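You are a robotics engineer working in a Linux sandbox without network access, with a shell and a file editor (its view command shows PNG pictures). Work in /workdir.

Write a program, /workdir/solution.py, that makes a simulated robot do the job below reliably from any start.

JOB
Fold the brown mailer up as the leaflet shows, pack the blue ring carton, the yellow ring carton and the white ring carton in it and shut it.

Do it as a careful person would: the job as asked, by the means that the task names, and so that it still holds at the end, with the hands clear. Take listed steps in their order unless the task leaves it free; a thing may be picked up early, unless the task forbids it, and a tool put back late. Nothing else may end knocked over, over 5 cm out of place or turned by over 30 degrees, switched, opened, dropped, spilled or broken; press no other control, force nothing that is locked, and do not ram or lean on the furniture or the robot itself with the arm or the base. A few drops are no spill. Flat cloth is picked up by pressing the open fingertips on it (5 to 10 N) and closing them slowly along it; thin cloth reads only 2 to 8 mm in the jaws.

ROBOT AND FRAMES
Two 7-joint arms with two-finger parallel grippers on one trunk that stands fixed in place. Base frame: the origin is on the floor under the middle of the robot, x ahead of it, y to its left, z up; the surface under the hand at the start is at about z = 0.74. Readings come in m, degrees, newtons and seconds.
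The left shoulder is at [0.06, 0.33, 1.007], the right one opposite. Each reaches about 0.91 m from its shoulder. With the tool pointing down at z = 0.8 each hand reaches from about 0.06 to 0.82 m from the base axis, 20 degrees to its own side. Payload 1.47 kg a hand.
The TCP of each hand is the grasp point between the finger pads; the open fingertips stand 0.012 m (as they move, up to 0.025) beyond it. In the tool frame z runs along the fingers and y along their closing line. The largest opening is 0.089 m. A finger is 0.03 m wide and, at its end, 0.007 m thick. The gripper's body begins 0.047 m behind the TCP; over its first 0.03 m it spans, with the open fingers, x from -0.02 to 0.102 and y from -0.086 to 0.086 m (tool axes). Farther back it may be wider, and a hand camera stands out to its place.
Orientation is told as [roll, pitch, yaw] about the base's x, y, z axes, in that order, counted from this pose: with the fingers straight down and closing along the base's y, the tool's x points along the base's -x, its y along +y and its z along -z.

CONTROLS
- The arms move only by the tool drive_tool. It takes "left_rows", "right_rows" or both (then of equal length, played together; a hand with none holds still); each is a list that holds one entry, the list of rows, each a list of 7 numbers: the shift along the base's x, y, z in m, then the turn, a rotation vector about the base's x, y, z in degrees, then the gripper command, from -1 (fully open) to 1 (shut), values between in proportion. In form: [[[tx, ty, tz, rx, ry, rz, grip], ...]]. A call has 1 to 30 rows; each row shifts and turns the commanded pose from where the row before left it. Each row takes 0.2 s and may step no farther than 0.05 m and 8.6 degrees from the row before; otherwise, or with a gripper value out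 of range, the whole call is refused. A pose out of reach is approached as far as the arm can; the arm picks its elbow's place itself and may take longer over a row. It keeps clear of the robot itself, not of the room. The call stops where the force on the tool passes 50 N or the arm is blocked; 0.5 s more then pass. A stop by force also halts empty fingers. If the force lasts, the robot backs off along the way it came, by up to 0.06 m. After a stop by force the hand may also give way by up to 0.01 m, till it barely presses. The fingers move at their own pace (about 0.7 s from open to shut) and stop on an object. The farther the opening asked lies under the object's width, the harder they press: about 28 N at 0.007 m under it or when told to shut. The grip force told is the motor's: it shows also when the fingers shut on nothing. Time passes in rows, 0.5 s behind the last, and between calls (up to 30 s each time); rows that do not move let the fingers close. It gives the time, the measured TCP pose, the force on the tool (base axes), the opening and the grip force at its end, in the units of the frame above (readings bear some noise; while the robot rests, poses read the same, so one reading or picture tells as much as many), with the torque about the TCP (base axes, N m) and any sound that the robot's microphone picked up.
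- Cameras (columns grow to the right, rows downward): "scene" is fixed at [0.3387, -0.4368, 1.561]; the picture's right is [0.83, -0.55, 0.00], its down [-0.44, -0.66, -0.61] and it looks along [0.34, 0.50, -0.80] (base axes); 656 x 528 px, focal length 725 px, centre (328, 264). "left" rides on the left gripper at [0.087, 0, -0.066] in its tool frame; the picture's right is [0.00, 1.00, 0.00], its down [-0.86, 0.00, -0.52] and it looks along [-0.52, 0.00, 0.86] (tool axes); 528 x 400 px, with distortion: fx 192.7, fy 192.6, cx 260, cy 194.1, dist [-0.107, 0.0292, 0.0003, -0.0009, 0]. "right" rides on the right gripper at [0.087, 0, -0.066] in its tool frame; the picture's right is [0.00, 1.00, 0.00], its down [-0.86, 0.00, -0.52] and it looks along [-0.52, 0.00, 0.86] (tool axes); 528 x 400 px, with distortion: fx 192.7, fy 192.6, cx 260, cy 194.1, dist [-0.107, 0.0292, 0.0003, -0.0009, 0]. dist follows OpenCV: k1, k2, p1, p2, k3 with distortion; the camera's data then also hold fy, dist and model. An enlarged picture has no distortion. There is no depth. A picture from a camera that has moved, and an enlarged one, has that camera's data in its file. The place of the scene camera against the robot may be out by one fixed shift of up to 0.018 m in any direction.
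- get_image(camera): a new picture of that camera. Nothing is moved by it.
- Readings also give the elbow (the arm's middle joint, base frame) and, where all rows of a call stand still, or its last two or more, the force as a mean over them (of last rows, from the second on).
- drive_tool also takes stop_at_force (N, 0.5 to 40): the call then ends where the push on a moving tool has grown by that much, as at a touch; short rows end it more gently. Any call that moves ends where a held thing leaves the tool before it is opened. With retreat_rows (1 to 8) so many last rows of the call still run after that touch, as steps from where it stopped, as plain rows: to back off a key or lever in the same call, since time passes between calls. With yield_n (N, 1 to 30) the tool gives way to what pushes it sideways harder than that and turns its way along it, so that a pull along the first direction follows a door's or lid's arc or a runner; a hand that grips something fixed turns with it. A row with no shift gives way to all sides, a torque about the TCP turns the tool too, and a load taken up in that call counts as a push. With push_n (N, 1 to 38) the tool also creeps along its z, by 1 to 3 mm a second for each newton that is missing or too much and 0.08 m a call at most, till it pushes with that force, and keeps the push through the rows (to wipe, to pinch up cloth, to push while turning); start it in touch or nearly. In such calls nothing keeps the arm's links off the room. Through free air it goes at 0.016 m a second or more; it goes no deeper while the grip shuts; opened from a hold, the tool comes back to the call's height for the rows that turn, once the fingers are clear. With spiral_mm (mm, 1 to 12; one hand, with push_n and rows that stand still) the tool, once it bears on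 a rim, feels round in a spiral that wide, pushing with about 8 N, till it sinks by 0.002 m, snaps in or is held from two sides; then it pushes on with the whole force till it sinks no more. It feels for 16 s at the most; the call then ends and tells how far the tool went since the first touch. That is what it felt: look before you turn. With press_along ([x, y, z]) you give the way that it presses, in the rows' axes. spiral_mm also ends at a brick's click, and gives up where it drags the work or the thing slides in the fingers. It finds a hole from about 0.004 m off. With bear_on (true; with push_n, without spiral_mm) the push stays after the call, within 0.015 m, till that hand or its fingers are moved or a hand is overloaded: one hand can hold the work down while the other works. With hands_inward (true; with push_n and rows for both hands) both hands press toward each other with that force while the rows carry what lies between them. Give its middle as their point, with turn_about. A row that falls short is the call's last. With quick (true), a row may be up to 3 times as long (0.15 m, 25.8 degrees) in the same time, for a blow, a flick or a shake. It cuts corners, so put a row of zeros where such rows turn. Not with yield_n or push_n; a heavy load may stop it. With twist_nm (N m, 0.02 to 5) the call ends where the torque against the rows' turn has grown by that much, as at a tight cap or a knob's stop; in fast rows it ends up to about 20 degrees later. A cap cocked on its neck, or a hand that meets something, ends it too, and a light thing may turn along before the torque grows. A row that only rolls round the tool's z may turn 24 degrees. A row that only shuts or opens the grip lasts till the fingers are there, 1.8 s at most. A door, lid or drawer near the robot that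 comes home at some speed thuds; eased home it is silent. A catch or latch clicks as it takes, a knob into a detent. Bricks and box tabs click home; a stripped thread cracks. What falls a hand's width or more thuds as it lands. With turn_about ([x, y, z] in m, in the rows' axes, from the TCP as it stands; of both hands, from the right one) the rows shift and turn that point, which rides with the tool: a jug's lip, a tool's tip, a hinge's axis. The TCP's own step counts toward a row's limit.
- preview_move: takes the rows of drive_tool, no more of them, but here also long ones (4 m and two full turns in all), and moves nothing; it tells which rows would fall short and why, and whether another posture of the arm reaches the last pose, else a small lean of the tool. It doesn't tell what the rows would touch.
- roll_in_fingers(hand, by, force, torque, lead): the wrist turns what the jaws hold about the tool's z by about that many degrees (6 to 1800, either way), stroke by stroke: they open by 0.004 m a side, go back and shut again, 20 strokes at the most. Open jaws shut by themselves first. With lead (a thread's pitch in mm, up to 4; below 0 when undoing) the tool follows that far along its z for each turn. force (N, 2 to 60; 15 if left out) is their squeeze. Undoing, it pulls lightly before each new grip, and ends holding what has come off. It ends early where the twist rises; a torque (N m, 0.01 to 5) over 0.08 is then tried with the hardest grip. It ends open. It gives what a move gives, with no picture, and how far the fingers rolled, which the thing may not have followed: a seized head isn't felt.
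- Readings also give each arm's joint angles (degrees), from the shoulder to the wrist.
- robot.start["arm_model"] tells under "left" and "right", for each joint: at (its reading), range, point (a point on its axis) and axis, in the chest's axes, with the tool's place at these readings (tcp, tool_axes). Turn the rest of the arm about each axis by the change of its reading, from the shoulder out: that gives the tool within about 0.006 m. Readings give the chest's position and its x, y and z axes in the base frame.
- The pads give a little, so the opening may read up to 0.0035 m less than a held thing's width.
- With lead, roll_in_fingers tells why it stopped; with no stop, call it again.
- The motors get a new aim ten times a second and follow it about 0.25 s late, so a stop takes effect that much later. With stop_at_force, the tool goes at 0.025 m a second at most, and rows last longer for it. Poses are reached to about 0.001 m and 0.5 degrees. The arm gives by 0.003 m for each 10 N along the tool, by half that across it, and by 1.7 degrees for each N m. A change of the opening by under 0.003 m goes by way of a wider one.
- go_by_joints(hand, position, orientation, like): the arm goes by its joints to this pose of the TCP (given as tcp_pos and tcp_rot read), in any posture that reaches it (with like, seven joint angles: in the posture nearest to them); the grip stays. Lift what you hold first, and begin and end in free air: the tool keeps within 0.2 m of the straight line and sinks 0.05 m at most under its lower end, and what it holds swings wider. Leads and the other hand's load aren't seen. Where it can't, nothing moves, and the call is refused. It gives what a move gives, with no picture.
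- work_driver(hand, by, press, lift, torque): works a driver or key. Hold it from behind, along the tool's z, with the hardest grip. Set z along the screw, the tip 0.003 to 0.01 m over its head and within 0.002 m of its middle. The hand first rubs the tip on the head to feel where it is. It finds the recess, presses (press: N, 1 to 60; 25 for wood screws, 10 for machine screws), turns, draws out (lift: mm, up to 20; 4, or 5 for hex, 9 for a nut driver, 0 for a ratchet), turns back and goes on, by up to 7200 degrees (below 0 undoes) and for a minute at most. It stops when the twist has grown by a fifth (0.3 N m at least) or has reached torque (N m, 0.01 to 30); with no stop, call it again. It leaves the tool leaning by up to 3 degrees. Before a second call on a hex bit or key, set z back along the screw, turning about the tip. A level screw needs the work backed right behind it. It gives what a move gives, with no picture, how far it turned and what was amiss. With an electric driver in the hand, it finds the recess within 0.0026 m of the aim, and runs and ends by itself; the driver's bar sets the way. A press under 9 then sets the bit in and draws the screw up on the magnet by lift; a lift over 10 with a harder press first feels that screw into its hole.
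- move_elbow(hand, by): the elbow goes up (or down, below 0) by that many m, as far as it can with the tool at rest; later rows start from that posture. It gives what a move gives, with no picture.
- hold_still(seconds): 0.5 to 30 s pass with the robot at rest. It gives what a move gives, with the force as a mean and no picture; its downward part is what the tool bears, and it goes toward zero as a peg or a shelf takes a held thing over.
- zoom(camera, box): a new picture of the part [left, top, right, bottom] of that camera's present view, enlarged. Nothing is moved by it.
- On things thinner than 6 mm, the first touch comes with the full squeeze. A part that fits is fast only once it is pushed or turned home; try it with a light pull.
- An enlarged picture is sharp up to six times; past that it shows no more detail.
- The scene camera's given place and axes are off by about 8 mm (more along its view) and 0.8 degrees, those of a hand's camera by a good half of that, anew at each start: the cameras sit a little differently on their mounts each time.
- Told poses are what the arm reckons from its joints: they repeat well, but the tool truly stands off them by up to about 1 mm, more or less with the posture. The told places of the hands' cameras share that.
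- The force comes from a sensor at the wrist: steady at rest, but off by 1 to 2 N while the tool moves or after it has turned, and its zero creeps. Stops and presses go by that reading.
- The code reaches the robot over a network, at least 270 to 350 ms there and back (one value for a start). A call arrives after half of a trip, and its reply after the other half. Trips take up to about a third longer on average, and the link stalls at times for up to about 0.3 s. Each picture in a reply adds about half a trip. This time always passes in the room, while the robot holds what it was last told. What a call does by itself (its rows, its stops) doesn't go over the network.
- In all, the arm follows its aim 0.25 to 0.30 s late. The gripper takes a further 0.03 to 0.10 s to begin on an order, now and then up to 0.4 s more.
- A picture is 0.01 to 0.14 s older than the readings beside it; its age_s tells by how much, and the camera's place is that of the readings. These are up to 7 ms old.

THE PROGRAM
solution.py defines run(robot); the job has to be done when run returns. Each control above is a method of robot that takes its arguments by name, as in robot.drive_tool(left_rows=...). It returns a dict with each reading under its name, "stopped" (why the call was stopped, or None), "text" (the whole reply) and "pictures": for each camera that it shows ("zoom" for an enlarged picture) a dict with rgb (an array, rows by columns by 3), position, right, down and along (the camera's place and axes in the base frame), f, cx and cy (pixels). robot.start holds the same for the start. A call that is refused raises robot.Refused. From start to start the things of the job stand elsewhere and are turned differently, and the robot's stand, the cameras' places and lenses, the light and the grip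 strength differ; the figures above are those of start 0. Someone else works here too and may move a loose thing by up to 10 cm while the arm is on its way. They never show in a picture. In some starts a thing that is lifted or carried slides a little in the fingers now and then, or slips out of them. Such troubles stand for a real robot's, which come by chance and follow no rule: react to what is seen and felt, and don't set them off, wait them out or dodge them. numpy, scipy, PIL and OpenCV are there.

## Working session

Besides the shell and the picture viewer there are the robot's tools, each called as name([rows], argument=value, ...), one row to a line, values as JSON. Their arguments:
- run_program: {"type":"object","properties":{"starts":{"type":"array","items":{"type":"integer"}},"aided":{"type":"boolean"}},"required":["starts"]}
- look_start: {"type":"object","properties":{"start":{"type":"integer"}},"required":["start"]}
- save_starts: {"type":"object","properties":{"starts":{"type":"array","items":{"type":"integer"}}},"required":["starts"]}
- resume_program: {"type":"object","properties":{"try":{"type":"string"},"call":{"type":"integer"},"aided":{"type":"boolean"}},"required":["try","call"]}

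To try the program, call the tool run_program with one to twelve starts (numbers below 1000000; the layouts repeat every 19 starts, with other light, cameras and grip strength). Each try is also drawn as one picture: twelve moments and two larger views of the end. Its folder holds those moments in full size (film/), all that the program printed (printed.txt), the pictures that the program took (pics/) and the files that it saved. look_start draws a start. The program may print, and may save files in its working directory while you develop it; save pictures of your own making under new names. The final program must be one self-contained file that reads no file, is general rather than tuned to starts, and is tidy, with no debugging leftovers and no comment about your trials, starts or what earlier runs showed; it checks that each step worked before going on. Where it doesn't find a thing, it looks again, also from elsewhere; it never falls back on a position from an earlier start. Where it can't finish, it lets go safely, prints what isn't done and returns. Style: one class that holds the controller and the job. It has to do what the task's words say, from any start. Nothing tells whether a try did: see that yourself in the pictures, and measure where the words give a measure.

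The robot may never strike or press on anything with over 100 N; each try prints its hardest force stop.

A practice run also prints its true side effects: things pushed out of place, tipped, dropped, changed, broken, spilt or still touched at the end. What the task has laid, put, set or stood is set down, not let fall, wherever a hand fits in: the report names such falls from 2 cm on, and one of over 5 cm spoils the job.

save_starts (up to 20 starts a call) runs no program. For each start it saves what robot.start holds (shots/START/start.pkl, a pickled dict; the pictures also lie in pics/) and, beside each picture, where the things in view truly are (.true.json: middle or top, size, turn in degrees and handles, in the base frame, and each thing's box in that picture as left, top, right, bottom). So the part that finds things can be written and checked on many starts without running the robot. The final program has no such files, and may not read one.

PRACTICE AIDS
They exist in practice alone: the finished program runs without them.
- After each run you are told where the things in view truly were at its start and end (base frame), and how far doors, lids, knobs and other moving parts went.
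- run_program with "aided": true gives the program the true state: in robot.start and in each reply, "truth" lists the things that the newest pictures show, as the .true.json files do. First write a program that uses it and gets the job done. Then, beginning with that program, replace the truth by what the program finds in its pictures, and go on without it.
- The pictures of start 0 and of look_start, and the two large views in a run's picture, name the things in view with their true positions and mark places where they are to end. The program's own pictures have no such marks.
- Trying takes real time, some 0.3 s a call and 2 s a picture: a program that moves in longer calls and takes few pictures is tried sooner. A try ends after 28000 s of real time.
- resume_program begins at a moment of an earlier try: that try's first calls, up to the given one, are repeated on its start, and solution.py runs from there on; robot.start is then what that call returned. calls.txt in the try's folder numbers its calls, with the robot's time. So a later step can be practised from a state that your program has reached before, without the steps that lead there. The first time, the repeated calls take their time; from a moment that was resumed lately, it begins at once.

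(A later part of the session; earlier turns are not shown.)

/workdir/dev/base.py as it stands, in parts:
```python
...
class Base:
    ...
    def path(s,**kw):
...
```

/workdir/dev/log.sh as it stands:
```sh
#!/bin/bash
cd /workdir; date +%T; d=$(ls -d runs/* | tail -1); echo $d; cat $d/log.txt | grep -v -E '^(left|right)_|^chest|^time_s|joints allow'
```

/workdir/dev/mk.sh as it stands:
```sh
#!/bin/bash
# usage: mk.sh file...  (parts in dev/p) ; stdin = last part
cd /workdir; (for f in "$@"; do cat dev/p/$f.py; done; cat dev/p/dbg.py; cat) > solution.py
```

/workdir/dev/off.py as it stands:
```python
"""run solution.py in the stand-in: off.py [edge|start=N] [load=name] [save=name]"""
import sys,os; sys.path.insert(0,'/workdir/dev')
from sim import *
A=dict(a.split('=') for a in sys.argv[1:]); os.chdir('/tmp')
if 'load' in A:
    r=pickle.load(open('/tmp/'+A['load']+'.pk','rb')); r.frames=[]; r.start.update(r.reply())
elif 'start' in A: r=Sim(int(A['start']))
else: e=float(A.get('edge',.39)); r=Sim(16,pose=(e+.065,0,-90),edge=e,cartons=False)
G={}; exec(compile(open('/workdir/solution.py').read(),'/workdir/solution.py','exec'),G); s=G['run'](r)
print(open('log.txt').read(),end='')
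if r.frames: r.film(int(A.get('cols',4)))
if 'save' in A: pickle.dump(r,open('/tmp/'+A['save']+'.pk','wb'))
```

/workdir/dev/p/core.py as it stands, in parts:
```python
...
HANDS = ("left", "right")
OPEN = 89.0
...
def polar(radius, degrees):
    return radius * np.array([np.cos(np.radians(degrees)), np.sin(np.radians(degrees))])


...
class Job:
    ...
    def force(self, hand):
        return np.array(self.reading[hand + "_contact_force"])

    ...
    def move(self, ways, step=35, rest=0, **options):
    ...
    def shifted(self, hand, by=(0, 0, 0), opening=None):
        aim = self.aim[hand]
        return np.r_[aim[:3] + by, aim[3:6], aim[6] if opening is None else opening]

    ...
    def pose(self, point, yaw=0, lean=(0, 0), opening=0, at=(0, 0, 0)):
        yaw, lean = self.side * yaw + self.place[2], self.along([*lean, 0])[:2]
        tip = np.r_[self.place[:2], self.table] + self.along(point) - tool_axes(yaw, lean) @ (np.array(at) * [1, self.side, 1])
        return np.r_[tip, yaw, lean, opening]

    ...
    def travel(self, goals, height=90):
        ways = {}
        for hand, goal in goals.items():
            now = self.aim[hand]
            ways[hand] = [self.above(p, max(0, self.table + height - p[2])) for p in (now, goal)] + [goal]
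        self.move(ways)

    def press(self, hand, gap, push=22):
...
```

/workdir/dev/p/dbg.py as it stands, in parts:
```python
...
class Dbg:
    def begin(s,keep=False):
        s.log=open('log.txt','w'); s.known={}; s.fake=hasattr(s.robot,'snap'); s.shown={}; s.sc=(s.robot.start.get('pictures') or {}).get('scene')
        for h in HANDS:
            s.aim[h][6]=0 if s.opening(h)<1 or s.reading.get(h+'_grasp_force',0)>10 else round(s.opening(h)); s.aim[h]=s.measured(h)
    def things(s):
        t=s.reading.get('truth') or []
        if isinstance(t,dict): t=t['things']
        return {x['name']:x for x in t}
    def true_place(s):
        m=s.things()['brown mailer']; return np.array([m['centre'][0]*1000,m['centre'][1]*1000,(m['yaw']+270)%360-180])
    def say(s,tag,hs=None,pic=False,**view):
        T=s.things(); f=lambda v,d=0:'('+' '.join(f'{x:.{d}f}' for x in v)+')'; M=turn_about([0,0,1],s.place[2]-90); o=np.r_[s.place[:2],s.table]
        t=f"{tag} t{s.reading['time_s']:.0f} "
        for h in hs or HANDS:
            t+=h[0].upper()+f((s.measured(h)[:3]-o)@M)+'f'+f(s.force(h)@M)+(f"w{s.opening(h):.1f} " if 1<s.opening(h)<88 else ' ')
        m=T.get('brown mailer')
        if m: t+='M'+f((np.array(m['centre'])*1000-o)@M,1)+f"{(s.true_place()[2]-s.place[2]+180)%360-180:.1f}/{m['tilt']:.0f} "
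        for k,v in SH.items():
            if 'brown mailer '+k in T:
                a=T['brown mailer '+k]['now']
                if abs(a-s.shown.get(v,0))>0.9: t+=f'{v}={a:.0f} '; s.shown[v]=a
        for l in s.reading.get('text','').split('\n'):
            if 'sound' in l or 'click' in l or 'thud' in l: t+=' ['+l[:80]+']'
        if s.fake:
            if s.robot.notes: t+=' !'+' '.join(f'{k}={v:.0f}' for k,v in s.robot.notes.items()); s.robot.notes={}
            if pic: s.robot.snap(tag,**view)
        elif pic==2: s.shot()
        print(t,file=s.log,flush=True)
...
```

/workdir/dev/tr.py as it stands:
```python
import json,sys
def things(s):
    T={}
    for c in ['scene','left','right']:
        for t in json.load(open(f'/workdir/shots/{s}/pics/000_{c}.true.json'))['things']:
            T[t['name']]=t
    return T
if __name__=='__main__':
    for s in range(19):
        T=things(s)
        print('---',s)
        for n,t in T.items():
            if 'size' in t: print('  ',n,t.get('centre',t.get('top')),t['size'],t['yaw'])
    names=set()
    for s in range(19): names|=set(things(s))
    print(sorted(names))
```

View /workdir/view/s.png

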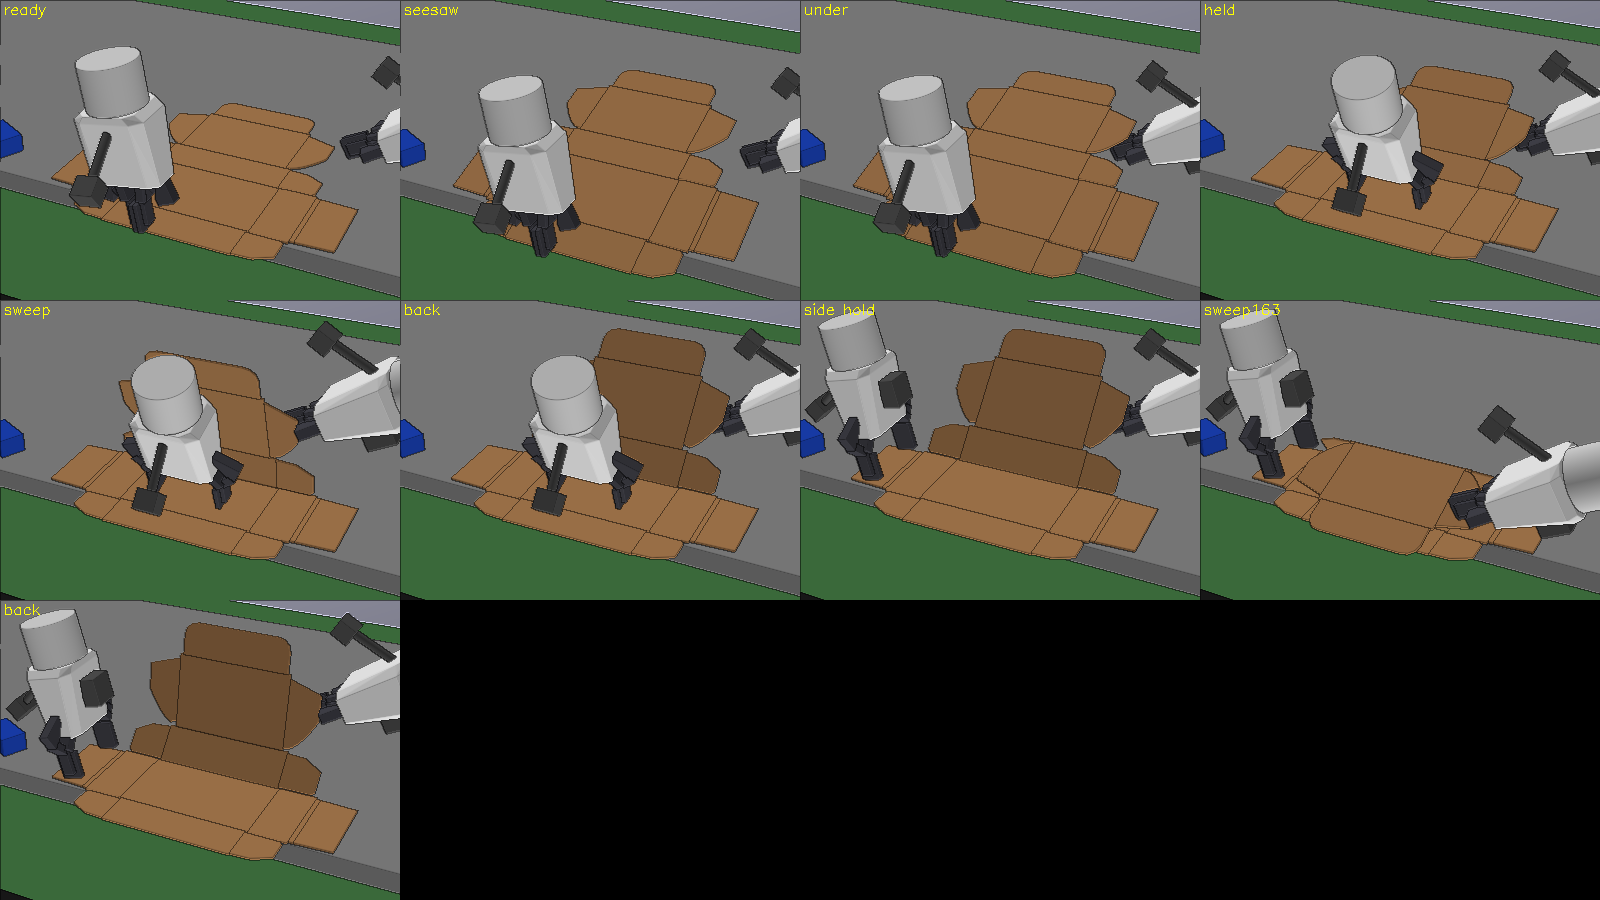

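```bash
cd /workdir && cat > dev/p/fold.py <<'E'

    def pockets(self, slack, height, sense=1):
        return {"right": self.pose((152.7 + slack, sense * (74.5 + slack), height)), "left": self.pose((-152.7 - slack, -sense * (74.5 + slack), height))}

    def slide(self, goal):
        self.side = 1
        self.travel(self.pockets(7, 12), height=60)
        self.move(self.pockets(7, 0.3), step=4)
        self.say('down')
        self.move(self.pockets(-0.3, 0.3), step=3)
        self.say('caged')
        ways = []
        for self.place in np.linspace(self.place, goal, 12):
            ways.append(self.pockets(-0.3, 0.3))
        self.move({hand: [w[hand] for w in ways] for hand in HANDS}, step=15)
        self.say('slid')
        self.move(self.pockets(7, 0.3), step=4)
        self.move(self.pockets(7, 40))

    def raise_back_wall(self):
        self.side = 1
        self.travel({"left": self.pose((-25, -104, 12), 0, (-10, 0), at=(-14, 0, 0)), "right": self.pose((150, 180, 8), -180, (45, 0))}, height=60)
        self.move({"left": self.shifted("left", (0, 0, -24))}, step=3, rest=2)
        self.say('seesaw', pic=2)
        self.move({"right": [self.pose((111, 180, z), -180, (45, 0)) for z in (8, 15)]}, step=15)
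        self.say('under', pic=1)
        self.move({"left": self.shifted("left", (0, 0, 24))}, step=4)
        self.say('let')
        self.travel({"left": self.pose((-15, -35, 23), 0, (0, -30), OPEN, at=(14, 0, 0))}, height=45)
        self.press("left", 20)
        self.say('held', pic=1)
        for a0, a1 in ((25, 50), (55, 85), (90, 115)):
            self.move({"right": [self.behind_lid(a) for a in range(a0, a1 + 1, 5)]}, step=11)
            self.say(f'sweep{a1}', pic=1)
        self.move({"right": [self.on_back_wall(118, x, r) for x, r in ((90, 82), (75, 62), (75, 45))]}, step=10)
        self.say('onwall', pic=2)
        for a in (130, 140, 150, 155, 160, 165):
            self.move({"right": self.on_back_wall(a)}, step=3)
            self.say(f'push{a}', pic=(a == 165) * 2)
            if np.linalg.norm(self.force("right")) > 28: break
        self.move({"right": [self.on_back_wall(a) for a in (150, 135, 120, 100, 80)] + [self.pose((100, 125, 45), -180, (45, 0)), self.pose((175, 125, 60), -180, (45, 0))]}, step=12)
        self.say('back', pic=2)

    def behind_lid(self, angle):
        y, z = polar(125, angle) + polar(2, angle - 90) + (57.4, 1.5)
        return self.pose((131, y, z), -180, (45, 0), at=(-16, 0, -27))

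    def on_back_wall(self, angle, x=75, radius=45):
        y, z = polar(radius, angle) + polar(5.5, angle - 90) + (57.4, 1.5)
        return self.pose((x, y, z), -180, (45, 0), at=(-12, 5, -4))

    def on_front_wall(self, angle, lean, x=55, radius=45):
        y, z = polar(radius, angle) + polar(5.5, angle - 90) + (57.4, 1.5)
        return self.pose((x, -y, z), 0, lean, at=(-12, 0, -4))

    def raise_front_wall(self):
        self.move({"left": self.shifted("left", (0, 0, 15))}, step=5)
        self.travel({"left": self.pose((-40, 5, 9), 270, (-25, 0), 0, at=(14, 0, 0))}, height=20)
        self.press("left", 6)
        self.say('hold', pic=1)
        self.travel({"right": self.pose((190, -135, 40), 0, (20, -30), at=(-12, 0, -4))}, height=60)
        self.move({"right": [self.pose((55, y, z), 0, (20, -30), at=(-12, 0, -4)) for y, z in ((-135, 0), (-135, -30), (-104, -30))]})
        self.say('below', pic=1)
        for a0, a1 in ((0, 40), (50, 80), (90, 110)):
            way = []
            for a in range(a0, a1 + 1, 10):
                y, z = polar(54.8, a) + polar(1.5, a - 90) + (57.4, 1.5)
                way.append(self.pose((60, -y, z), 0, (20, np.interp(a, (40, 100), (-30, 0))), at=(-16, 0, -np.interp(a, (0, 100), (25, 14)))))
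            self.move({"right": way}, step=5)
            self.say(f'up{a1}', pic=1)
        for a in (120, 130, 140, 150, 155, 160, 165):
            self.move({"right": self.on_front_wall(a, (20, 0))}, step=3)
            self.say(f'push{a}', pic=(a == 165) * 2)
            if np.linalg.norm(self.force("right")) > 28: break
        self.move({"right": [self.on_front_wall(a, (20, 0)) for a in (150, 135, 120, 100, 80, 60)]}, step=12)
        self.say('back', pic=2)
E
dev/mk.sh core fold <<'E'
class Dev(Job,Dbg):
    def main(s):
        s.place=s.true_place(); s.slide([455,0,0]); s.place=s.true_place(); s.raise_back_wall(); s.place=s.true_place(); s.raise_front_wall()
E
time python dev/off.py start=16
```

```text
down t5 L(-160 -81 0)f(-0 -0 -0) R(160 82 0)f(-0 -0 -0) M(-0.0 -0.0 1.5)0.0/0 
caged t7 L(-153 -74 0)f(-0 -0 0) R(153 74 0)f(0 0 0) M(-0.0 0.0 1.5)-0.0/0 
slid t10 L(-153 -74 0)f(-1 -0 0) R(153 74 0)f(0 0 0) M(-0.1 0.1 1.5)-0.0/0 
seesaw t22 L(-25 -118 -11)f(-0 0 1) R(150 180 8)f(-0 -0 1) M(0.0 -3.9 20.9)-0.0/17 F=-4 B=-2  !table/rightpouter=0
under t24 L(-25 -118 -11)f(0 -1 2) R(111 180 15)f(0 -0 0) M(-2.2 -3.3 19.4)1.1/15 F=-6 lid=-1  !Rw/rightmouter=0
let t26 L(-25 -118 12)f(0 0 0) R(111 180 15)f(-0 -0 -0) M(-13.6 -3.8 1.5)5.3/0 F=-0 B=-0 lid=-0 
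held t33 L(-15 -23 9)f(1 1 22) R(111 180 15)f(0 -0 -0) M(-13.6 -3.9 1.6)5.3/0 
sweep50 t35 L(-15 -23 9)f(1 1 22) R(112 155 77)f(-0 -0 0) M(-13.6 -3.9 1.6)5.3/0 
sweep85 t37 L(-15 -23 9)f(1 1 22) R(112 86 107)f(-0 -0 0) M(-13.6 -3.9 1.6)5.3/0 
sweep115 t39 L(-15 -23 9)f(1 1 22) R(112 22 97)f(0 -0 -0) M(-13.6 -3.9 1.6)5.3/0 
onwall t42 L(-15 -23 9)f(1 1 22) R(69 53 45)f(0 0 -0) M(-13.6 -3.9 1.6)5.3/0 
push130 t44 L(-15 -23 9)f(1 1 22) R(69 45 40)f(0 -0 -0) M(-13.7 -3.9 1.6)5.3/0 
push140 t45 L(-15 -23 9)f(1 1 22) R(69 38 35)f(0 -0 -0) M(-13.7 -3.9 1.6)5.3/0 
push150 t47 L(-15 -23 9)f(1 1 22) R(69 33 29)f(0 -0 -0) M(-13.7 -3.9 1.6)5.3/0 
push155 t48 L(-15 -23 9)f(1 1 22) R(69 31 26)f(0 -0 -0) M(-13.7 -3.9 1.6)5.3/0 
push160 t49 L(-16 -23 9)f(1 1 21) R(69 29 23)f(0 -0 -0) M(-13.7 -3.9 1.6)5.3/0 
push165 t51 L(-16 -23 9)f(1 1 22) R(69 27 19)f(0 -0 -0) M(-13.7 -3.9 1.6)5.3/0 
back t55 L(-16 -23 9)f(1 1 21) R(175 125 60)f(0 -0 0) M(-13.7 -3.9 1.6)5.3/0 
hold t70 L(-28 5 8)f(1 1 22) R(200 111 60)f(0 -0 -0) M(-0.1 -0.1 1.6)-0.0/0 
below t79 L(-28 4 8)f(1 1 22) R(53 -112 -39)f(0 0 0) M(-0.2 -0.1 1.5)-0.0/0  !WIDE right=542 REACH right[4, 7]=66 REACH right[1, 7]=32
up40 t83 L(-28 5 8)f(1 1 22) R(51 -106 11)f(-1 -3 -1) M(-0.2 0.1 1.6)0.1/0 F=38  !REACH right[1, 7]=28
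up80 t86 L(-28 5 8)f(1 1 22) R(53 -83 37)f(-1 -3 -0) M(-0.1 0.3 1.5)0.2/0 F=78  !REACH right[1, 7]=3
up110 t88 L(-28 7 8)f(0 5 22) R(56 -61 42)f(1 -8 3) M(-1.2 9.9 1.6)4.2/0 F=90  !F/leftmouter=20
push120 t89 L(-29 8 8)f(-1 7 22) R(55 -57 41)f(2 -8 2) M(-2.6 14.1 1.6)6.2/0 F=88  !F/leftmouter=7
push130 t91 L(-29 9 8)f(-1 9 22) R(55 -50 37)f(2 -9 2) M(-4.7 19.8 1.6)9.4/0 F=86  !F/leftmouter=9
push140 t92 L(-29 10 8)f(-2 10 22) R(55 -46 33)f(2 -12 4) M(-6.0 22.6 1.6)11.1/0  !F/leftmouter=11
push150 t94 L(-30 10 8)f(-2 10 22) R(55 -40 27)f(3 -11 3) M(-8.4 27.0 1.6)14.0/0 F=83  !F/leftmouter=9
push155 t95 L(-30 10 8)f(-3 10 22) R(55 -37 23)f(3 -10 3) M(-9.6 29.0 1.6)15.3/0 F=82  !F/leftmouter=10
push160 t96 L(-30 10 8)f(-3 10 22) R(55 -34 19)f(3 -8 2) M(-11.0 31.2 1.6)16.9/0 F=80  !F/leftmouter=9
push165 t97 L(-30 10 8)f(-3 10 22) R(55 -32 15)f(2 -7 2) M(-12.0 32.4 1.6)17.9/0  !F/leftmouter=7
back t100 L(-30 9 8)f(-3 8 22) R(54 -97 34)f(0 -0 -0) M(-12.0 32.4 1.5)18.1/0 F=48 
real	0m12.457s
user	0m12.589s
sys	0m0.064s
```

View /workdir/view/s.png

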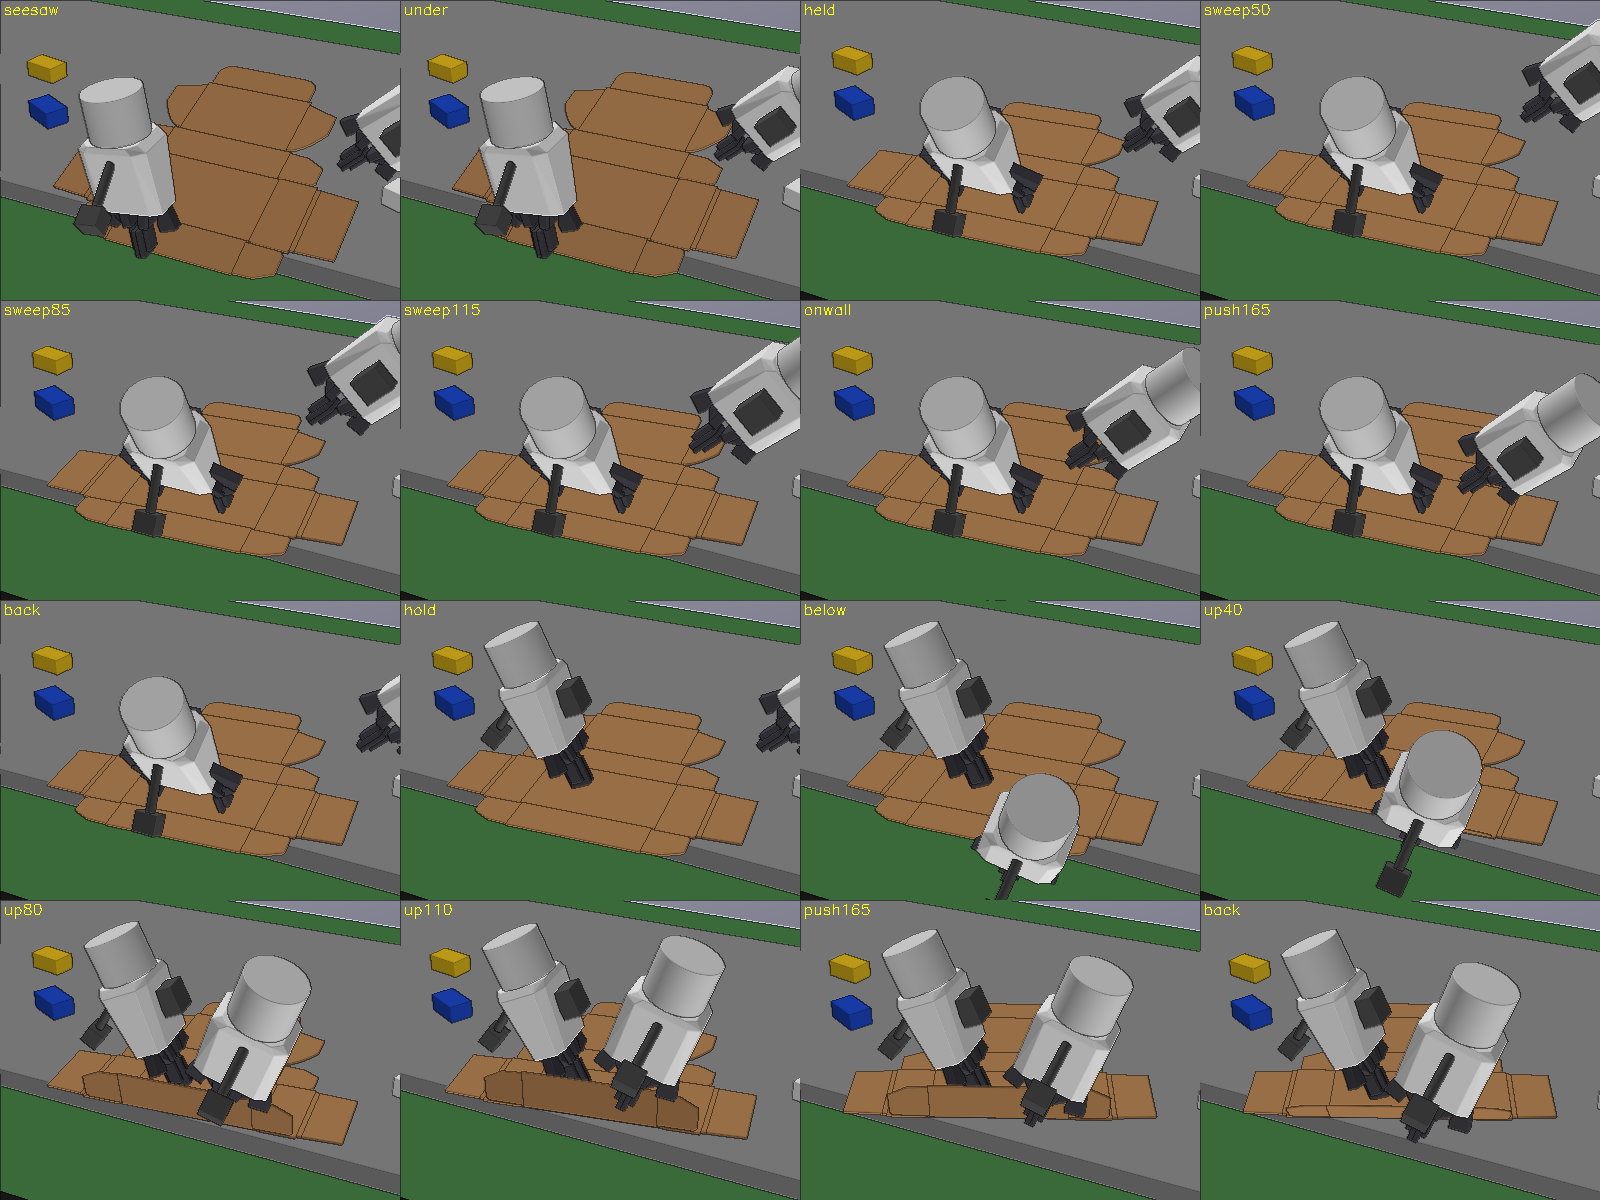

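```bash
cd /workdir && python - <<'E'
s=open('dev/p/fold.py').read()
i=s.index('    def raise_back_wall')
s=s[:i]+'''    def raise_back_wall(self):
        self.side = 1
        self.travel({"left": self.pose((-25, -104, 12), 0, (-10, 0), at=(-14, 0, 0)), "right": self.pose((150, 180, 19), -90, (62, 0))}, height=60)
        self.move({"left": self.shifted("left", (0, 0, -24))}, step=3, rest=2)
        self.say('seesaw', pic=2)
        self.move({"right": self.pose((100, 180, 19), -90, (62, 0))}, step=15)
        self.move({"left": self.shifted("left", (0, 0, 24))}, step=4)
        self.say('let')
        self.travel({"left": self.pose((-15, -35, 23), 0, (0, -30), OPEN, at=(14, 0, 0))}, height=45)
        self.press("left", 20)
        self.say('held', pic=1)
        for a0, a1 in ((20, 50), (55, 85), (90, 115)):
            self.move({"right": [self.behind_lid(a) for a in range(a0, a1 + 1, 5)]}, step=11)
            self.say(f'sweep{a1}', pic=a1>60)
        self.move({"right": [self.on_back_wall(118, x, r) for x, r in ((85, 90), (75, 62), (75, 45))]}, step=10)
        self.say('onwall', pic=2)
        for a in (130, 140, 150, 155, 160, 165, 170):
            self.move({"right": self.on_back_wall(a)}, step=3)
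            self.say(f'push{a}', pic=(a == 160) * 2)
            if np.linalg.norm(self.force("right")) > 28: break
        self.move({"right": [self.on_back_wall(a) for a in (150, 135, 120, 100, 80)] + [self.pose((100, 125, 45), 0, (50, 0)), self.pose((175, 125, 60), 0, (50, 0))]}, step=12)
        self.say('back', pic=2)

    def behind_lid(self, angle):
        y, z = polar(125, angle) + polar(np.interp(angle, (15, 90), (26, 17)), angle - 90) + (57.4, 1.5)
        return self.pose((100, y, z), np.interp(angle, (15, 100), (-90, 0)), (np.interp(angle, (60, 115), (62, 50)), 0))

    def on_back_wall(self, angle, x=75, radius=45):
        y, z = polar(radius, angle) + polar(5.5, angle - 90) + (57.4, 1.5)
        return self.pose((x, y, z), 0, (50, 0), at=(12, -5, -4))

    def on_front_wall(self, angle, radius=45):
        y, z = polar(radius, angle) + polar(1.5, angle - 90) + (57.4, 1.5)
        return self.pose((75, -y, z), -270, (15, -10), at=(14, 6.5, 0))

    def raise_front_wall(self):
        self.move({"left": self.shifted("left", (0, 0, 15))}, step=5)
        self.travel({"left": self.pose((-50, 2, 9), 0, (0, -6), OPEN, at=(14, 0, 0))}, height=15)
        self.press("left", 6)
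        self.say('hold')
        self.move({"right": [self.pose((220, 0, 80), -180, (15, 0)), self.pose((170, -135, 40), -270, (15, -30))]})
        self.move({"right": [self.pose((60, y, z), -270, (15, -30)) for y, z in ((-135, 0), (-135, -35), (-112, -35))]})
        self.say('below', pic=1)
        for a0, a1 in ((0, 40), (50, 80), (90, 100)):
            way = []
            for a in range(a0, a1 + 1, 10):
                y, z = polar(54.8, a) + polar(1.5, a - 90) + (57.4, 1.5)
                way.append(self.pose((65, -y, z), -270, (15, np.interp(a, (40, 100), (-30, -10))), at=(0, 13.5, -np.interp(a, (0, 100), (28, 18)))))
            self.move({"right": way}, step=5)
            self.say(f'up{a1}', pic=a1<90)
        for a in (120, 130, 140, 150, 155, 160, 165, 170):
            self.move({"right": self.on_front_wall(a)}, step=3)
            self.say(f'push{a}', pic=(a == 160) * 2)
            if np.linalg.norm(self.force("right")) > 28: break
        self.move({"right": [self.on_front_wall(a) for a in (150, 135, 120, 100, 80, 60)]}, step=12)
        self.say('back', pic=2)
'''
open('dev/p/fold.py','w').write(s)
E
dev/mk.sh core fold <<'E'
class Dev(Job,Dbg):
    def main(s):
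        s.place=s.true_place(); s.slide([455,0,0]); s.place=s.true_place(); s.raise_back_wall(); s.place=s.true_place(); s.raise_front_wall()
E
time python dev/off.py start=16
```

```text
down t5 L(-160 -81 0)f(-0 -0 -0) R(160 82 0)f(-0 -0 -0) M(-0.0 -0.0 1.5)0.0/0 
caged t7 L(-153 -74 0)f(-0 -0 0) R(153 74 0)f(0 0 0) M(-0.0 0.0 1.5)-0.0/0 
slid t10 L(-153 -74 0)f(-1 -0 0) R(153 74 0)f(0 0 0) M(-0.1 0.1 1.5)-0.0/0 
seesaw t20 L(-25 -118 -11)f(-0 0 1) R(150 180 19)f(0 -0 0) M(0.0 -3.9 20.9)-0.0/17 F=-4 B=-2 
let t24 L(-25 -118 12)f(0 0 0) R(100 180 19)f(0 0 -0) M(0.0 -2.3 15.1)-0.2/11 F=-0 B=1 Lfe=1 Rw=2 
held t31 L(-15 -22 9)f(1 2 22) R(100 180 19)f(1 1 -1) M(-0.1 -0.7 1.6)-0.0/0 B=17 lid=7 Lfe=0 Rw=9 
sweep50 t34 L(-15 -22 9)f(1 2 22) R(100 155 83)f(1 1 -1) M(-0.1 -0.7 1.5)-0.0/0 B=45 
sweep85 t38 L(-15 -22 9)f(1 2 21) R(100 87 125)f(-0 1 0) M(-0.1 -0.8 1.5)-0.0/0 B=79 lid=8 Rw=4  !WIDE right=587
sweep115 t41 L(-15 -22 9)f(1 2 21) R(100 21 122)f(0 1 0) M(-0.0 -0.8 1.5)-0.1/0 B=109  !WIDE right=615
onwall t44 L(-15 -22 9)f(1 2 21) R(69 55 46)f(0 2 3) M(-0.0 -0.9 1.5)-0.1/0 B=114 lid=0 Rw=0  !WIDE right=604
push130 t46 L(-15 -22 9)f(1 1 21) R(69 48 43)f(0 6 5) M(-0.0 -1.0 1.5)-0.1/0 B=123 lid=-3 Lbe=-2 Rbe=-1  !WIDE right=596 leftbox/tuck=0 Rbe/rightmouter=0
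push140 t47 L(-15 -23 9)f(1 1 21) R(69 46 42)f(1 12 13) M(0.0 -1.3 1.5)-0.3/0 B=126 lid=-7 Lbe=-5  !Rbe/rightmouter=2 leftbox/tuck=0 WIDE right=597 leftbox/lid=1
push150 t49 L(-15 -23 9)f(1 1 22) R(69 43 39)f(1 15 21) M(-0.3 -3.7 1.6)-0.8/0 B=128 lid=-11 Lbe=-7 Rbe=-0  !Rbe/rightmouter=3 leftbox/lid=2 WIDE right=598
push155 t50 L(-15 -23 9)f(1 0 22) R(69 41 38)f(1 16 25) M(-0.4 -5.4 1.6)-1.1/0 lid=-13  !Rbe/rightmouter=3 leftbox/lid=1 WIDE right=599
back t55 L(-16 -23 9)f(1 1 21) R(175 125 60)f(0 0 0) M(-0.5 -5.4 1.5)-1.1/0 B=65 lid=-2 Lbe=-0  !Rbe/rightmouter=2 leftbox/lid=1 WIDE right=630 Rw/rightbody=1
hold t62 L(-51 16 4)f(1 2 22) R(173 134 60)f(0 0 -0) M(-0.0 -0.0 1.6)0.0/0  !WIDE right=630
below t74 L(-51 16 4)f(0 1 21) R(60 -112 -35)f(0 0 0) M(-0.0 -0.1 1.6)0.0/0  !WIDE right=621
up40 t78 L(-51 17 4)f(-0 3 22) R(60 -78 21)f(-0 -3 -3) M(-0.2 4.8 1.6)1.9/0 F=61  !F/rightmlink=4
up80 t81 L(-51 17 4)f(-0 3 22) R(60 -52 40)f(-0 -3 -0) M(-0.2 5.0 1.6)1.9/0 F=102 
up100 t83 L(-51 17 4)f(-0 3 22) R(61 -36 41)f(-0 -4 1) M(-0.2 5.6 1.6)2.1/0 F=120 
push120 t84 L(-51 17 4)f(-0 3 22) R(61 -32 46)f(-0 -4 1) M(-0.2 5.9 1.6)2.3/0 
push130 t85 L(-51 17 4)f(-0 3 22) R(61 -28 44)f(-0 -7 5) M(-0.2 6.0 1.6)2.3/0 F=126 Lfe=-4 Rfe=-4 
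push140 t87 L(-51 17 4)f(-0 3 21) R(61 -25 41)f(-1 -11 12) M(-0.2 6.0 1.5)2.3/0 F=130 Lfe=-9 Rfe=-9 
push150 t88 L(-51 17 4)f(-0 3 21) R(61 -22 39)f(-1 -13 19) M(-0.2 6.1 1.5)2.3/0 F=135 Lfe=-28 Rfe=-28 
push155 t90 L(-51 17 4)f(-0 3 21) R(61 -14 29)f(-1 -5 5) M(-0.2 6.1 1.4)2.3/0 F=150 Lfe=-89 Rfe=-89 
push160 t91 L(-51 17 4)f(-0 3 21) R(61 -13 27)f(-1 -6 10) M(-0.2 6.1 1.4)2.4/0 F=152 
push165 t92 L(-51 17 4)f(-0 3 21) R(61 -12 26)f(-1 -6 15) M(-0.2 6.1 1.5)2.4/0 F=154 
push170 t94 L(-51 17 4)f(-0 3 21) R(61 -12 25)f(-1 -7 21) M(-0.2 6.1 1.5)2.4/0 F=156 
back t96 L(-51 17 4)f(-0 3 22) R(62 -75 45)f(0 -0 0) M(-0.2 6.1 1.6)2.4/0 F=79 Lfe=-46 Rfe=-46 
real	0m12.394s
user	0m12.371s
sys	0m0.088s
```

```bash
cd /workdir && python - <<'E'
s=open('dev/p/dbg.py').read()
s=s.replace("        for l in s.reading.get","        if s.reading['right_elbow'][1]<-.43: t+='elb'+f(np.array(s.reading['right_elbow'])*100)\n        for l in s.reading.get")
open('dev/p/dbg.py','w').write(s)
E
cat > dev/main.py <<'E'
class Dev(Job,Dbg):
    def main(s):
        s.place=s.true_place(); s.slide([455,0,0]); s.place=s.true_place(); s.raise_back_wall(); s.place=s.true_place(); s.raise_front_wall()
E
dev/mk.sh core fold < dev/main.py; python -c "
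import sys; sys.path.insert(0,'dev')
from tr import *
for s in range(19):
    T=things(s); print(s,T.get('steel flask',{}).get('centre'),[ (T[n]['centre'][:2],round(T[n]['yaw'])) if n in T else None for n in ('brown mailer','blue ring carton','yellow ring carton','white ring carton')])"
```

```text
0 [0.615, 0.505, 0.807] [([0.505, -0.01], -65), ([0.482, 0.283], 174), ([0.588, 0.339], 168), ([0.727, -0.226], -135)]
1 None [([0.365, 0.043], -102), ([0.539, 0.316], 100), ([0.363, 0.286], -63), ([0.405, -0.338], -94)]
2 None [([0.593, -0.113], -127), ([0.501, 0.346], 47), ([0.633, 0.158], 147), ([0.475, -0.361], -4)]
3 None [([0.552, 0.073], -110), ([0.597, 0.442], -86), ([0.537, 0.354], -85), ([0.59, -0.293], 19)]
4 None [([0.602, -0.201], 16), ([0.499, 0.282], 166), ([0.707, 0.187], 62), ([0.514, -0.432], 150)]
5 None [([0.55, 0.038], -90), ([0.608, 0.414], -159), ([0.652, 0.272], 158), ([0.548, -0.255], -45)]
6 None [([0.59, 0.048], 55), ([0.7, 0.361], -112), ([0.53, 0.318], 27), ([0.583, -0.233], -174)]
7 [0.665, 0.605, 0.807] [([0.566, 0.217], -121), ([0.553, 0.499], -3), ([0.759, 0.316], 150), ([0.695, -0.135], 137)]
8 None [([0.675, -0.036], 52), ([0.593, 0.309], 45), ([0.771, 0.264], 45), ([0.58, -0.287], 145)]
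9 [0.615, 0.405, 0.807] [([0.613, -0.125], 131), ([0.454, 0.315], -16), ([0.6, 0.251], -44), ([0.595, -0.439], 4)]
10 None [([0.555, 0.104], -87), ([0.788, 0.429], 7), ([0.699, 0.334], 130), ([0.665, -0.198], 48)]
11 [0.615, 0.455, 0.807] [([0.569, -0.108], -40), ([0.622, 0.238], 20), ([0.756, 0.249], 20), ([0.739, -0.365], 35)]
12 None [([0.573, 0.036], -55), ([0.723, 0.304], -106), ([0.601, 0.381], -71), ([0.645, -0.299], -105)]
13 [0.665, 0.405, 0.807] [([0.584, -0.022], -114), ([0.662, 0.249], -76), ([0.819, 0.181], 9), ([0.574, -0.379], 57)]
14 None [([0.603, 0.13], -154), ([0.753, 0.283], 115), ([0.562, 0.31], 115), ([0.598, -0.275], -160)]
15 None [([0.554, 0.015], -103), ([0.542, 0.297], 111), ([0.755, 0.246], -92), ([0.796, -0.273], -89)]
16 [0.615, 0.555, 0.807] [([0.498, 0.074], -91), ([0.582, 0.338], 153), ([0.723, 0.434], 169), ([0.572, -0.263], 160)]
17 None [([0.52, -0.053], -88), ([0.551, 0.239], 35), ([0.675, 0.116], 172), ([0.726, -0.304], 83)]
18 None [([0.571, 0.066], -120), ([0.546, 0.335], 27), ([0.716, 0.325], 28), ([0.631, -0.203], -23)]
```

run_program(starts=[16], aided=true)

```text
start 16: the program crashed; ended at 5 s after 2 calls; force stops 0; side effects: none; picture: runs/014_start16/film.png
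truly, at the start (base frame, m): brown mailer middle [0.498, 0.074, 0.741], turned -91.0 degrees; blue ring carton middle [0.582, 0.338, 0.754], turned 153.0 degrees; brown mailer inside top [0.502, 0.074, 0.743], turned -91.0 degrees; yellow ring carton middle [0.723, 0.434, 0.754], turned 169.0 degrees; white ring carton middle [0.572, -0.263, 0.754], turned 160.0 degrees; brown mailer left inner wall middle [0.5, 0.259, 0.741], turned to 0.0 degrees (shut 90.0, open 0.0); brown mailer right inner wall middle [0.495, -0.111, 0.741], turned to 0.0 degrees (shut 90.0, open 0.0); brown mailer left wall top middle [0.5, 0.228, 0.741], turned to 0.0 degrees (shut 90.0, open 0.0); brown mailer right wall top middle [0.496, -0.08, 0.741], turned to 0.0 degrees (shut 90.0, open 0.0); brown mailer left front ear middle [0.416, 0.193, 0.741], turned to -0.0 degrees (shut 90.0, open 0.0); brown mailer right front ear middle [0.412, -0.042, 0.741], turned to -0.0 degrees (shut 90.0, open 0.0); brown mailer right outer wall middle [0.496, -0.049, 0.741], turned to -0.0 degrees (shut 90.0, open 0.0); brown mailer left outer wall middle [0.499, 0.198, 0.741], turned to -0.0 degrees (shut 90.0, open 0.0); brown mailer right back ear middle [0.58, -0.045, 0.741], turned to 0.0 degrees (shut 90.0, open 0.0); brown mailer left back ear middle [0.583, 0.191, 0.741], turned to 0.0 degrees (shut 90.0, open 0.0); steel flask middle [0.615, 0.555, 0.807], turned -90.0 degrees
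truly, at the end (base frame, m): brown mailer middle [0.498, 0.074, 0.741], turned -91.0 degrees; blue ring carton middle [0.582, 0.338, 0.754], turned 153.0 degrees; brown mailer inside top [0.502, 0.074, 0.743], turned -91.0 degrees; yellow ring carton middle [0.723, 0.434, 0.754], turned 169.0 degrees; white ring carton middle [0.572, -0.263, 0.754], turned 160.0 degrees; brown mailer right back ear middle [0.58, -0.045, 0.741], turned to 0.0 degrees (shut 90.0, open 0.0); brown mailer left front ear middle [0.416, 0.193, 0.741], turned to -0.0 degrees (shut 90.0, open 0.0); brown mailer left wall top middle [0.5, 0.228, 0.741], turned to 0.0 degrees (shut 90.0, open 0.0); brown mailer right wall top middle [0.496, -0.08, 0.741], turned to 0.0 degrees (shut 90.0, open 0.0); brown mailer left inner wall middle [0.5, 0.259, 0.741], turned to 0.0 degrees (shut 90.0, open 0.0); brown mailer right inner wall middle [0.495, -0.111, 0.741], turned to 0.0 degrees (shut 90.0, open 0.0); brown mailer left outer wall middle [0.499, 0.198, 0.741], turned to -0.0 degrees (shut 90.0, open 0.0); brown mailer right outer wall middle [0.496, -0.049, 0.741], turned to -0.0 degrees (shut 90.0, open 0.0); brown mailer right lid wing middle [0.666, -0.033, 0.741], turned to 0.0 degrees (shut 90.0, open 0.0); brown mailer back wall middle [0.583, 0.073, 0.741], turned to -0.0 degrees (shut 90.0, open 0.0); brown mailer front wall middle [0.413, 0.075, 0.741], turned to 0.0 degrees (shut 90.0, open 0.0)
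truly, parts that move: brown mailer left inner wall turns from 90 (shut) to 0 (open) degrees: 0 at the start, 0 to 0 on the way, 0 at the end; brown mailer right inner wall turns from 90 (shut) to 0 (open) degrees: 0 at the start, 0 to 0 on the way, 0 at the end; brown mailer left wall top turns from 90 (shut) to 0 (open) degrees: 0 at the start, 0 to 0 on the way, 0 at the end; brown mailer right wall top turns from 90 (shut) to 0 (open) degrees: 0 at the start, 0 to 0 on the way, 0 at the end; brown mailer left front ear turns from 90 (shut) to 0 (open) degrees: -0 at the start, -0 to -0 on the way, -0 at the end; brown mailer right front ear turns from 90 (shut) to 0 (open) degrees: -0 at the start, -0 to -0 on the way, -0 at the end; brown mailer right outer wall turns from 90 (shut) to 0 (open) degrees: -0 at the start, -0 to -0 on the way, -0 at the end; brown mailer left outer wall turns from 90 (shut) to 0 (open) degrees: -0 at the start, -0 to -0 on the way, -0 at the end
Traceback (most recent call last):
  File "solution.py", line 246, in run
    try: s.main()
         ~~~~~~^^
  File "solution.py", line 253, in main
    s.place=s.true_place(); s.slide([455,0,0]); s.place=s.true_place(); s.raise_back_wall(); s.place=s.true_place(); s.raise_front_wall()
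                            ~~~~~~~^^^^^^^^^^^
  File "solution.py", line 136, in slide
    self.say('down')
    ~~~~~~~~^^^^^^^^
  File "solution.py", line 233, in say
    if s.robot.notes: t+=' !'+' '.join(f'{k}={v:.0f}' for k,v in s.robot.notes.items()); s.robot.notes={}
                                                                 ^^^^^^^^^^^^^^^^^^^
AttributeError: 'function' object has no attribute 'items'

During handling of the above exception, another exception occurred:

Traceback (most recent call last):
  File "solution.py", line 248, in run
    print('EXC',traceback.format_exc(limit=-3)[-700:],file=s.log); s.say('end',pic=2)
                                                                   ~~~~~^^^^^^^^^^^^^
  File "solution.py", line 233, in say
    if s.robot.notes: t+=' !'+' '.join(f'{k}={v:.0f}' for k,v in s.robot.notes.items()); s.robot.notes={}
                                                                 ^^^^^^^^^^^^^^^^^^^
AttributeError: 'function' object has no attribute 'items'
```

```bash
/workdir/dev/log.sh
```

```text
04:21:21
runs/014_start16
EXC Traceback (most recent call last):
  File "solution.py", line 253, in main
    s.place=s.true_place(); s.slide([455,0,0]); s.place=s.true_place(); s.raise_back_wall(); s.place=s.true_place(); s.raise_front_wall()
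                            ~~~~~~~^^^^^^^^^^^
  File "solution.py", line 136, in slide
    self.say('down')
    ~~~~~~~~^^^^^^^^
  File "solution.py", line 233, in say
    if s.robot.notes: t+=' !'+' '.join(f'{k}={v:.0f}' for k,v in s.robot.notes.items()); s.robot.notes={}
                                                                 ^^^^^^^^^^^^^^^^^^^
AttributeError: 'function' object has no attribute 'items'
```

```bash
cd /workdir && sed -i "s/s.fake=hasattr(s.robot,'snap')/s.fake=type(s.robot).__name__=='Sim'/" dev/p/dbg.py && dev/mk.sh core fold < dev/main.py
```

```text
(no output)
```

run_program(starts=[16], aided=true)

```text
start 16: the program ran to its end; ended at 36 s after 16 calls; force stops 0; side effects: mailer is still touched; mailer right dust is still touched; picture: runs/015_start16/film.png
truly, at the start (base frame, m): brown mailer middle [0.498, 0.074, 0.741], turned -91.0 degrees; blue ring carton middle [0.582, 0.338, 0.754], turned 153.0 degrees; brown mailer inside top [0.502, 0.074, 0.743], turned -91.0 degrees; yellow ring carton middle [0.723, 0.434, 0.754], turned 169.0 degrees; white ring carton middle [0.572, -0.263, 0.754], turned 160.0 degrees; brown mailer left inner wall middle [0.5, 0.259, 0.741], turned to 0.0 degrees (shut 90.0, open 0.0); brown mailer right inner wall middle [0.495, -0.111, 0.741], turned to 0.0 degrees (shut 90.0, open 0.0); brown mailer left wall top middle [0.5, 0.228, 0.741], turned to 0.0 degrees (shut 90.0, open 0.0); brown mailer right wall top middle [0.496, -0.08, 0.741], turned to 0.0 degrees (shut 90.0, open 0.0); brown mailer left front ear middle [0.416, 0.193, 0.741], turned to -0.0 degrees (shut 90.0, open 0.0); brown mailer right front ear middle [0.412, -0.042, 0.741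], turned to -0.0 degrees (shut 90.0, open 0.0); brown mailer right outer wall middle [0.496, -0.049, 0.741], turned to -0.0 degrees (shut 90.0, open 0.0); brown mailer left outer wall middle [0.499, 0.198, 0.741], turned to -0.0 degrees (shut 90.0, open 0.0); brown mailer right back ear middle [0.58, -0.045, 0.741], turned to 0.0 degrees (shut 90.0, open 0.0); brown mailer left back ear middle [0.583, 0.191, 0.741], turned to 0.0 degrees (shut 90.0, open 0.0); steel flask middle [0.615, 0.555, 0.807], turned -90.0 degrees
truly, at the end (base frame, m): brown mailer middle [0.45, 0.012, 0.745], turned -91.0 degrees; blue ring carton middle [0.582, 0.338, 0.754], turned 153.0 degrees; brown mailer inside top [0.454, 0.012, 0.747], turned -91.0 degrees; yellow ring carton middle [0.723, 0.434, 0.754], turned 169.0 degrees; white ring carton middle [0.572, -0.263, 0.754], turned 160.0 degrees; brown mailer right lid wing middle [0.562, -0.094, 0.845], turned to 14.8 degrees (shut 90.0, open 0.0); brown mailer front wall middle [0.366, 0.013, 0.741], turned to 1.7 degrees (shut 90.0, open 0.0); brown mailer back wall middle [0.524, 0.011, 0.771], turned to 49.8 degrees (shut 90.0, open 0.0); brown mailer right back ear middle [0.521, -0.107, 0.77], turned to 0.0 degrees (shut 90.0, open 0.0); brown mailer left outer wall middle [0.452, 0.135, 0.745], turned to 0.4 degrees (shut 90.0, open 0.0); brown mailer left front ear middle [0.368, 0.131, 0.741], turned to 1.4 degrees (shut 90.0, open 0.0); brown mailer lid middle [0.568, 0.01, 0.842], turned to 7.6 degrees (shut 90.0, open 0.0); brown mailer tuck flap middle [0.606, 0.009, 0.911], turned to -0.0 degrees (shut 90.0, open 0.0); brown mailer right outer wall middle [0.448, -0.112, 0.745], turned to 0.0 degrees (shut 90.0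, open 0.0); brown mailer left wall top middle [0.453, 0.166, 0.745], turned to 0.0 degrees (shut 90.0, open 0.0); brown mailer left back ear middle [0.525, 0.128, 0.77], turned to 0.0 degrees (shut 90.0, open 0.0)
truly, parts that move: brown mailer left inner wall turns from 90 (shut) to 0 (open) degrees: 0 at the start, 0 to 0 on the way, -0 at the end; brown mailer right inner wall turns from 90 (shut) to 0 (open) degrees: 0 at the start, 0 to 0 on the way, 0 at the end; brown mailer left wall top turns from 90 (shut) to 0 (open) degrees: 0 at the start, 0 to 0 on the way, 0 at the end; brown mailer right wall top turns from 90 (shut) to 0 (open) degrees: 0 at the start, 0 to 0.1 on the way, 0.1 at the end; brown mailer left front ear turns from 90 (shut) to 0 (open) degrees: -0 at the start, -0.1 to 1.8 on the way, 1.4 at the end; brown mailer right front ear turns from 90 (shut) to 0 (open) degrees: -0 at the start, -0 to -0 on the way, 0 at the end; brown mailer right outer wall turns from 90 (shut) to 0 (open) degrees: -0 at the start, -0 to 0.1 on the way, 0 at the end; brown mailer left outer wall turns from 90 (shut) to 0 (open) degrees: -0 at the start, -0 to 0.4 on the way, 0.4 at the end
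```

```bash
/workdir/dev/log.sh
```

```text
04:24:22
runs/015_start16
down t5 L(-160 -82 0)f(-0 0 -0) R(160 82 1)f(0 -0 -0) M(0.0 0.0 1.0)0.0/0 
caged t6 L(-152 -74 0)f(-0 -0 0) R(152 75 1)f(0 0 0) M(0.0 0.0 2.0)0.0/0 
slid t10 L(-153 -73 3)f(-3 2 9) R(152 74 1)f(0 0 0) M(-8.0 6.0 2.0)-1.0/0 
seesaw t20 L(-25 -119 -11)f(0 0 2) R(149 180 19)f(2 -1 -1) M(0.1 -6.0 26.0)1.0/20 F=-3 
let t24 L(-26 -119 12)f(0 0 0) R(99 180 19)f(3 -1 -1) M(0.1 -3.0 17.0)0.0/10 F=-1 Lfe=2 
held t29 L(-15 -23 10)f(-2 2 21) R(99 180 19)f(3 -1 -3) M(0.0 -2.0 2.0)1.0/0 F=1 B=14 lid=7 Rw=15 
sweep50 t33 L(-15 -23 10)f(-2 2 21) R(99 154 84)f(2 1 -2) M(0.0 -2.0 2.0)1.0/0 B=40 lid=9 Rw=20 
EXC e "solution.py", line 253, in main
    s.place=s.true_place(); s.slide([455,0,0]); s.place=s.true_place(); s.raise_back_wall(); s.place=s.true_place(); s.raise_front_wall()
                                                                        ~~~~~~~~~~~~~~~~~^^
  File "solution.py", line 159, in raise_back_wall
    self.move({"right": [self.behind_lid(a) for a in range(a0, a1 + 1, 5)]}, step=11)
    ~~~~~~~~~^^^^^^^^^^^^^^^^^^^^^^^^^^^^^^^^^^^^^^^^^^^^^^^^^^^^^^^^^^^^^^^^^^^^^^^^
  File "solution.py", line 85, in move
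    raise Trouble(stopped)
<run_path>.Trouble: stopped in row 7 (right hand): the arm was blocked (forearm on something outside); the commanded pose is now the measured one

end t35 L(-14 -24 12)f(-1 -2 6) R(99 131 104)f(3 2 -0) M(1.1 -4.0 5.0)0.0/3 B=50 lid=8 Rw=15 elb(25 -43 121)
```

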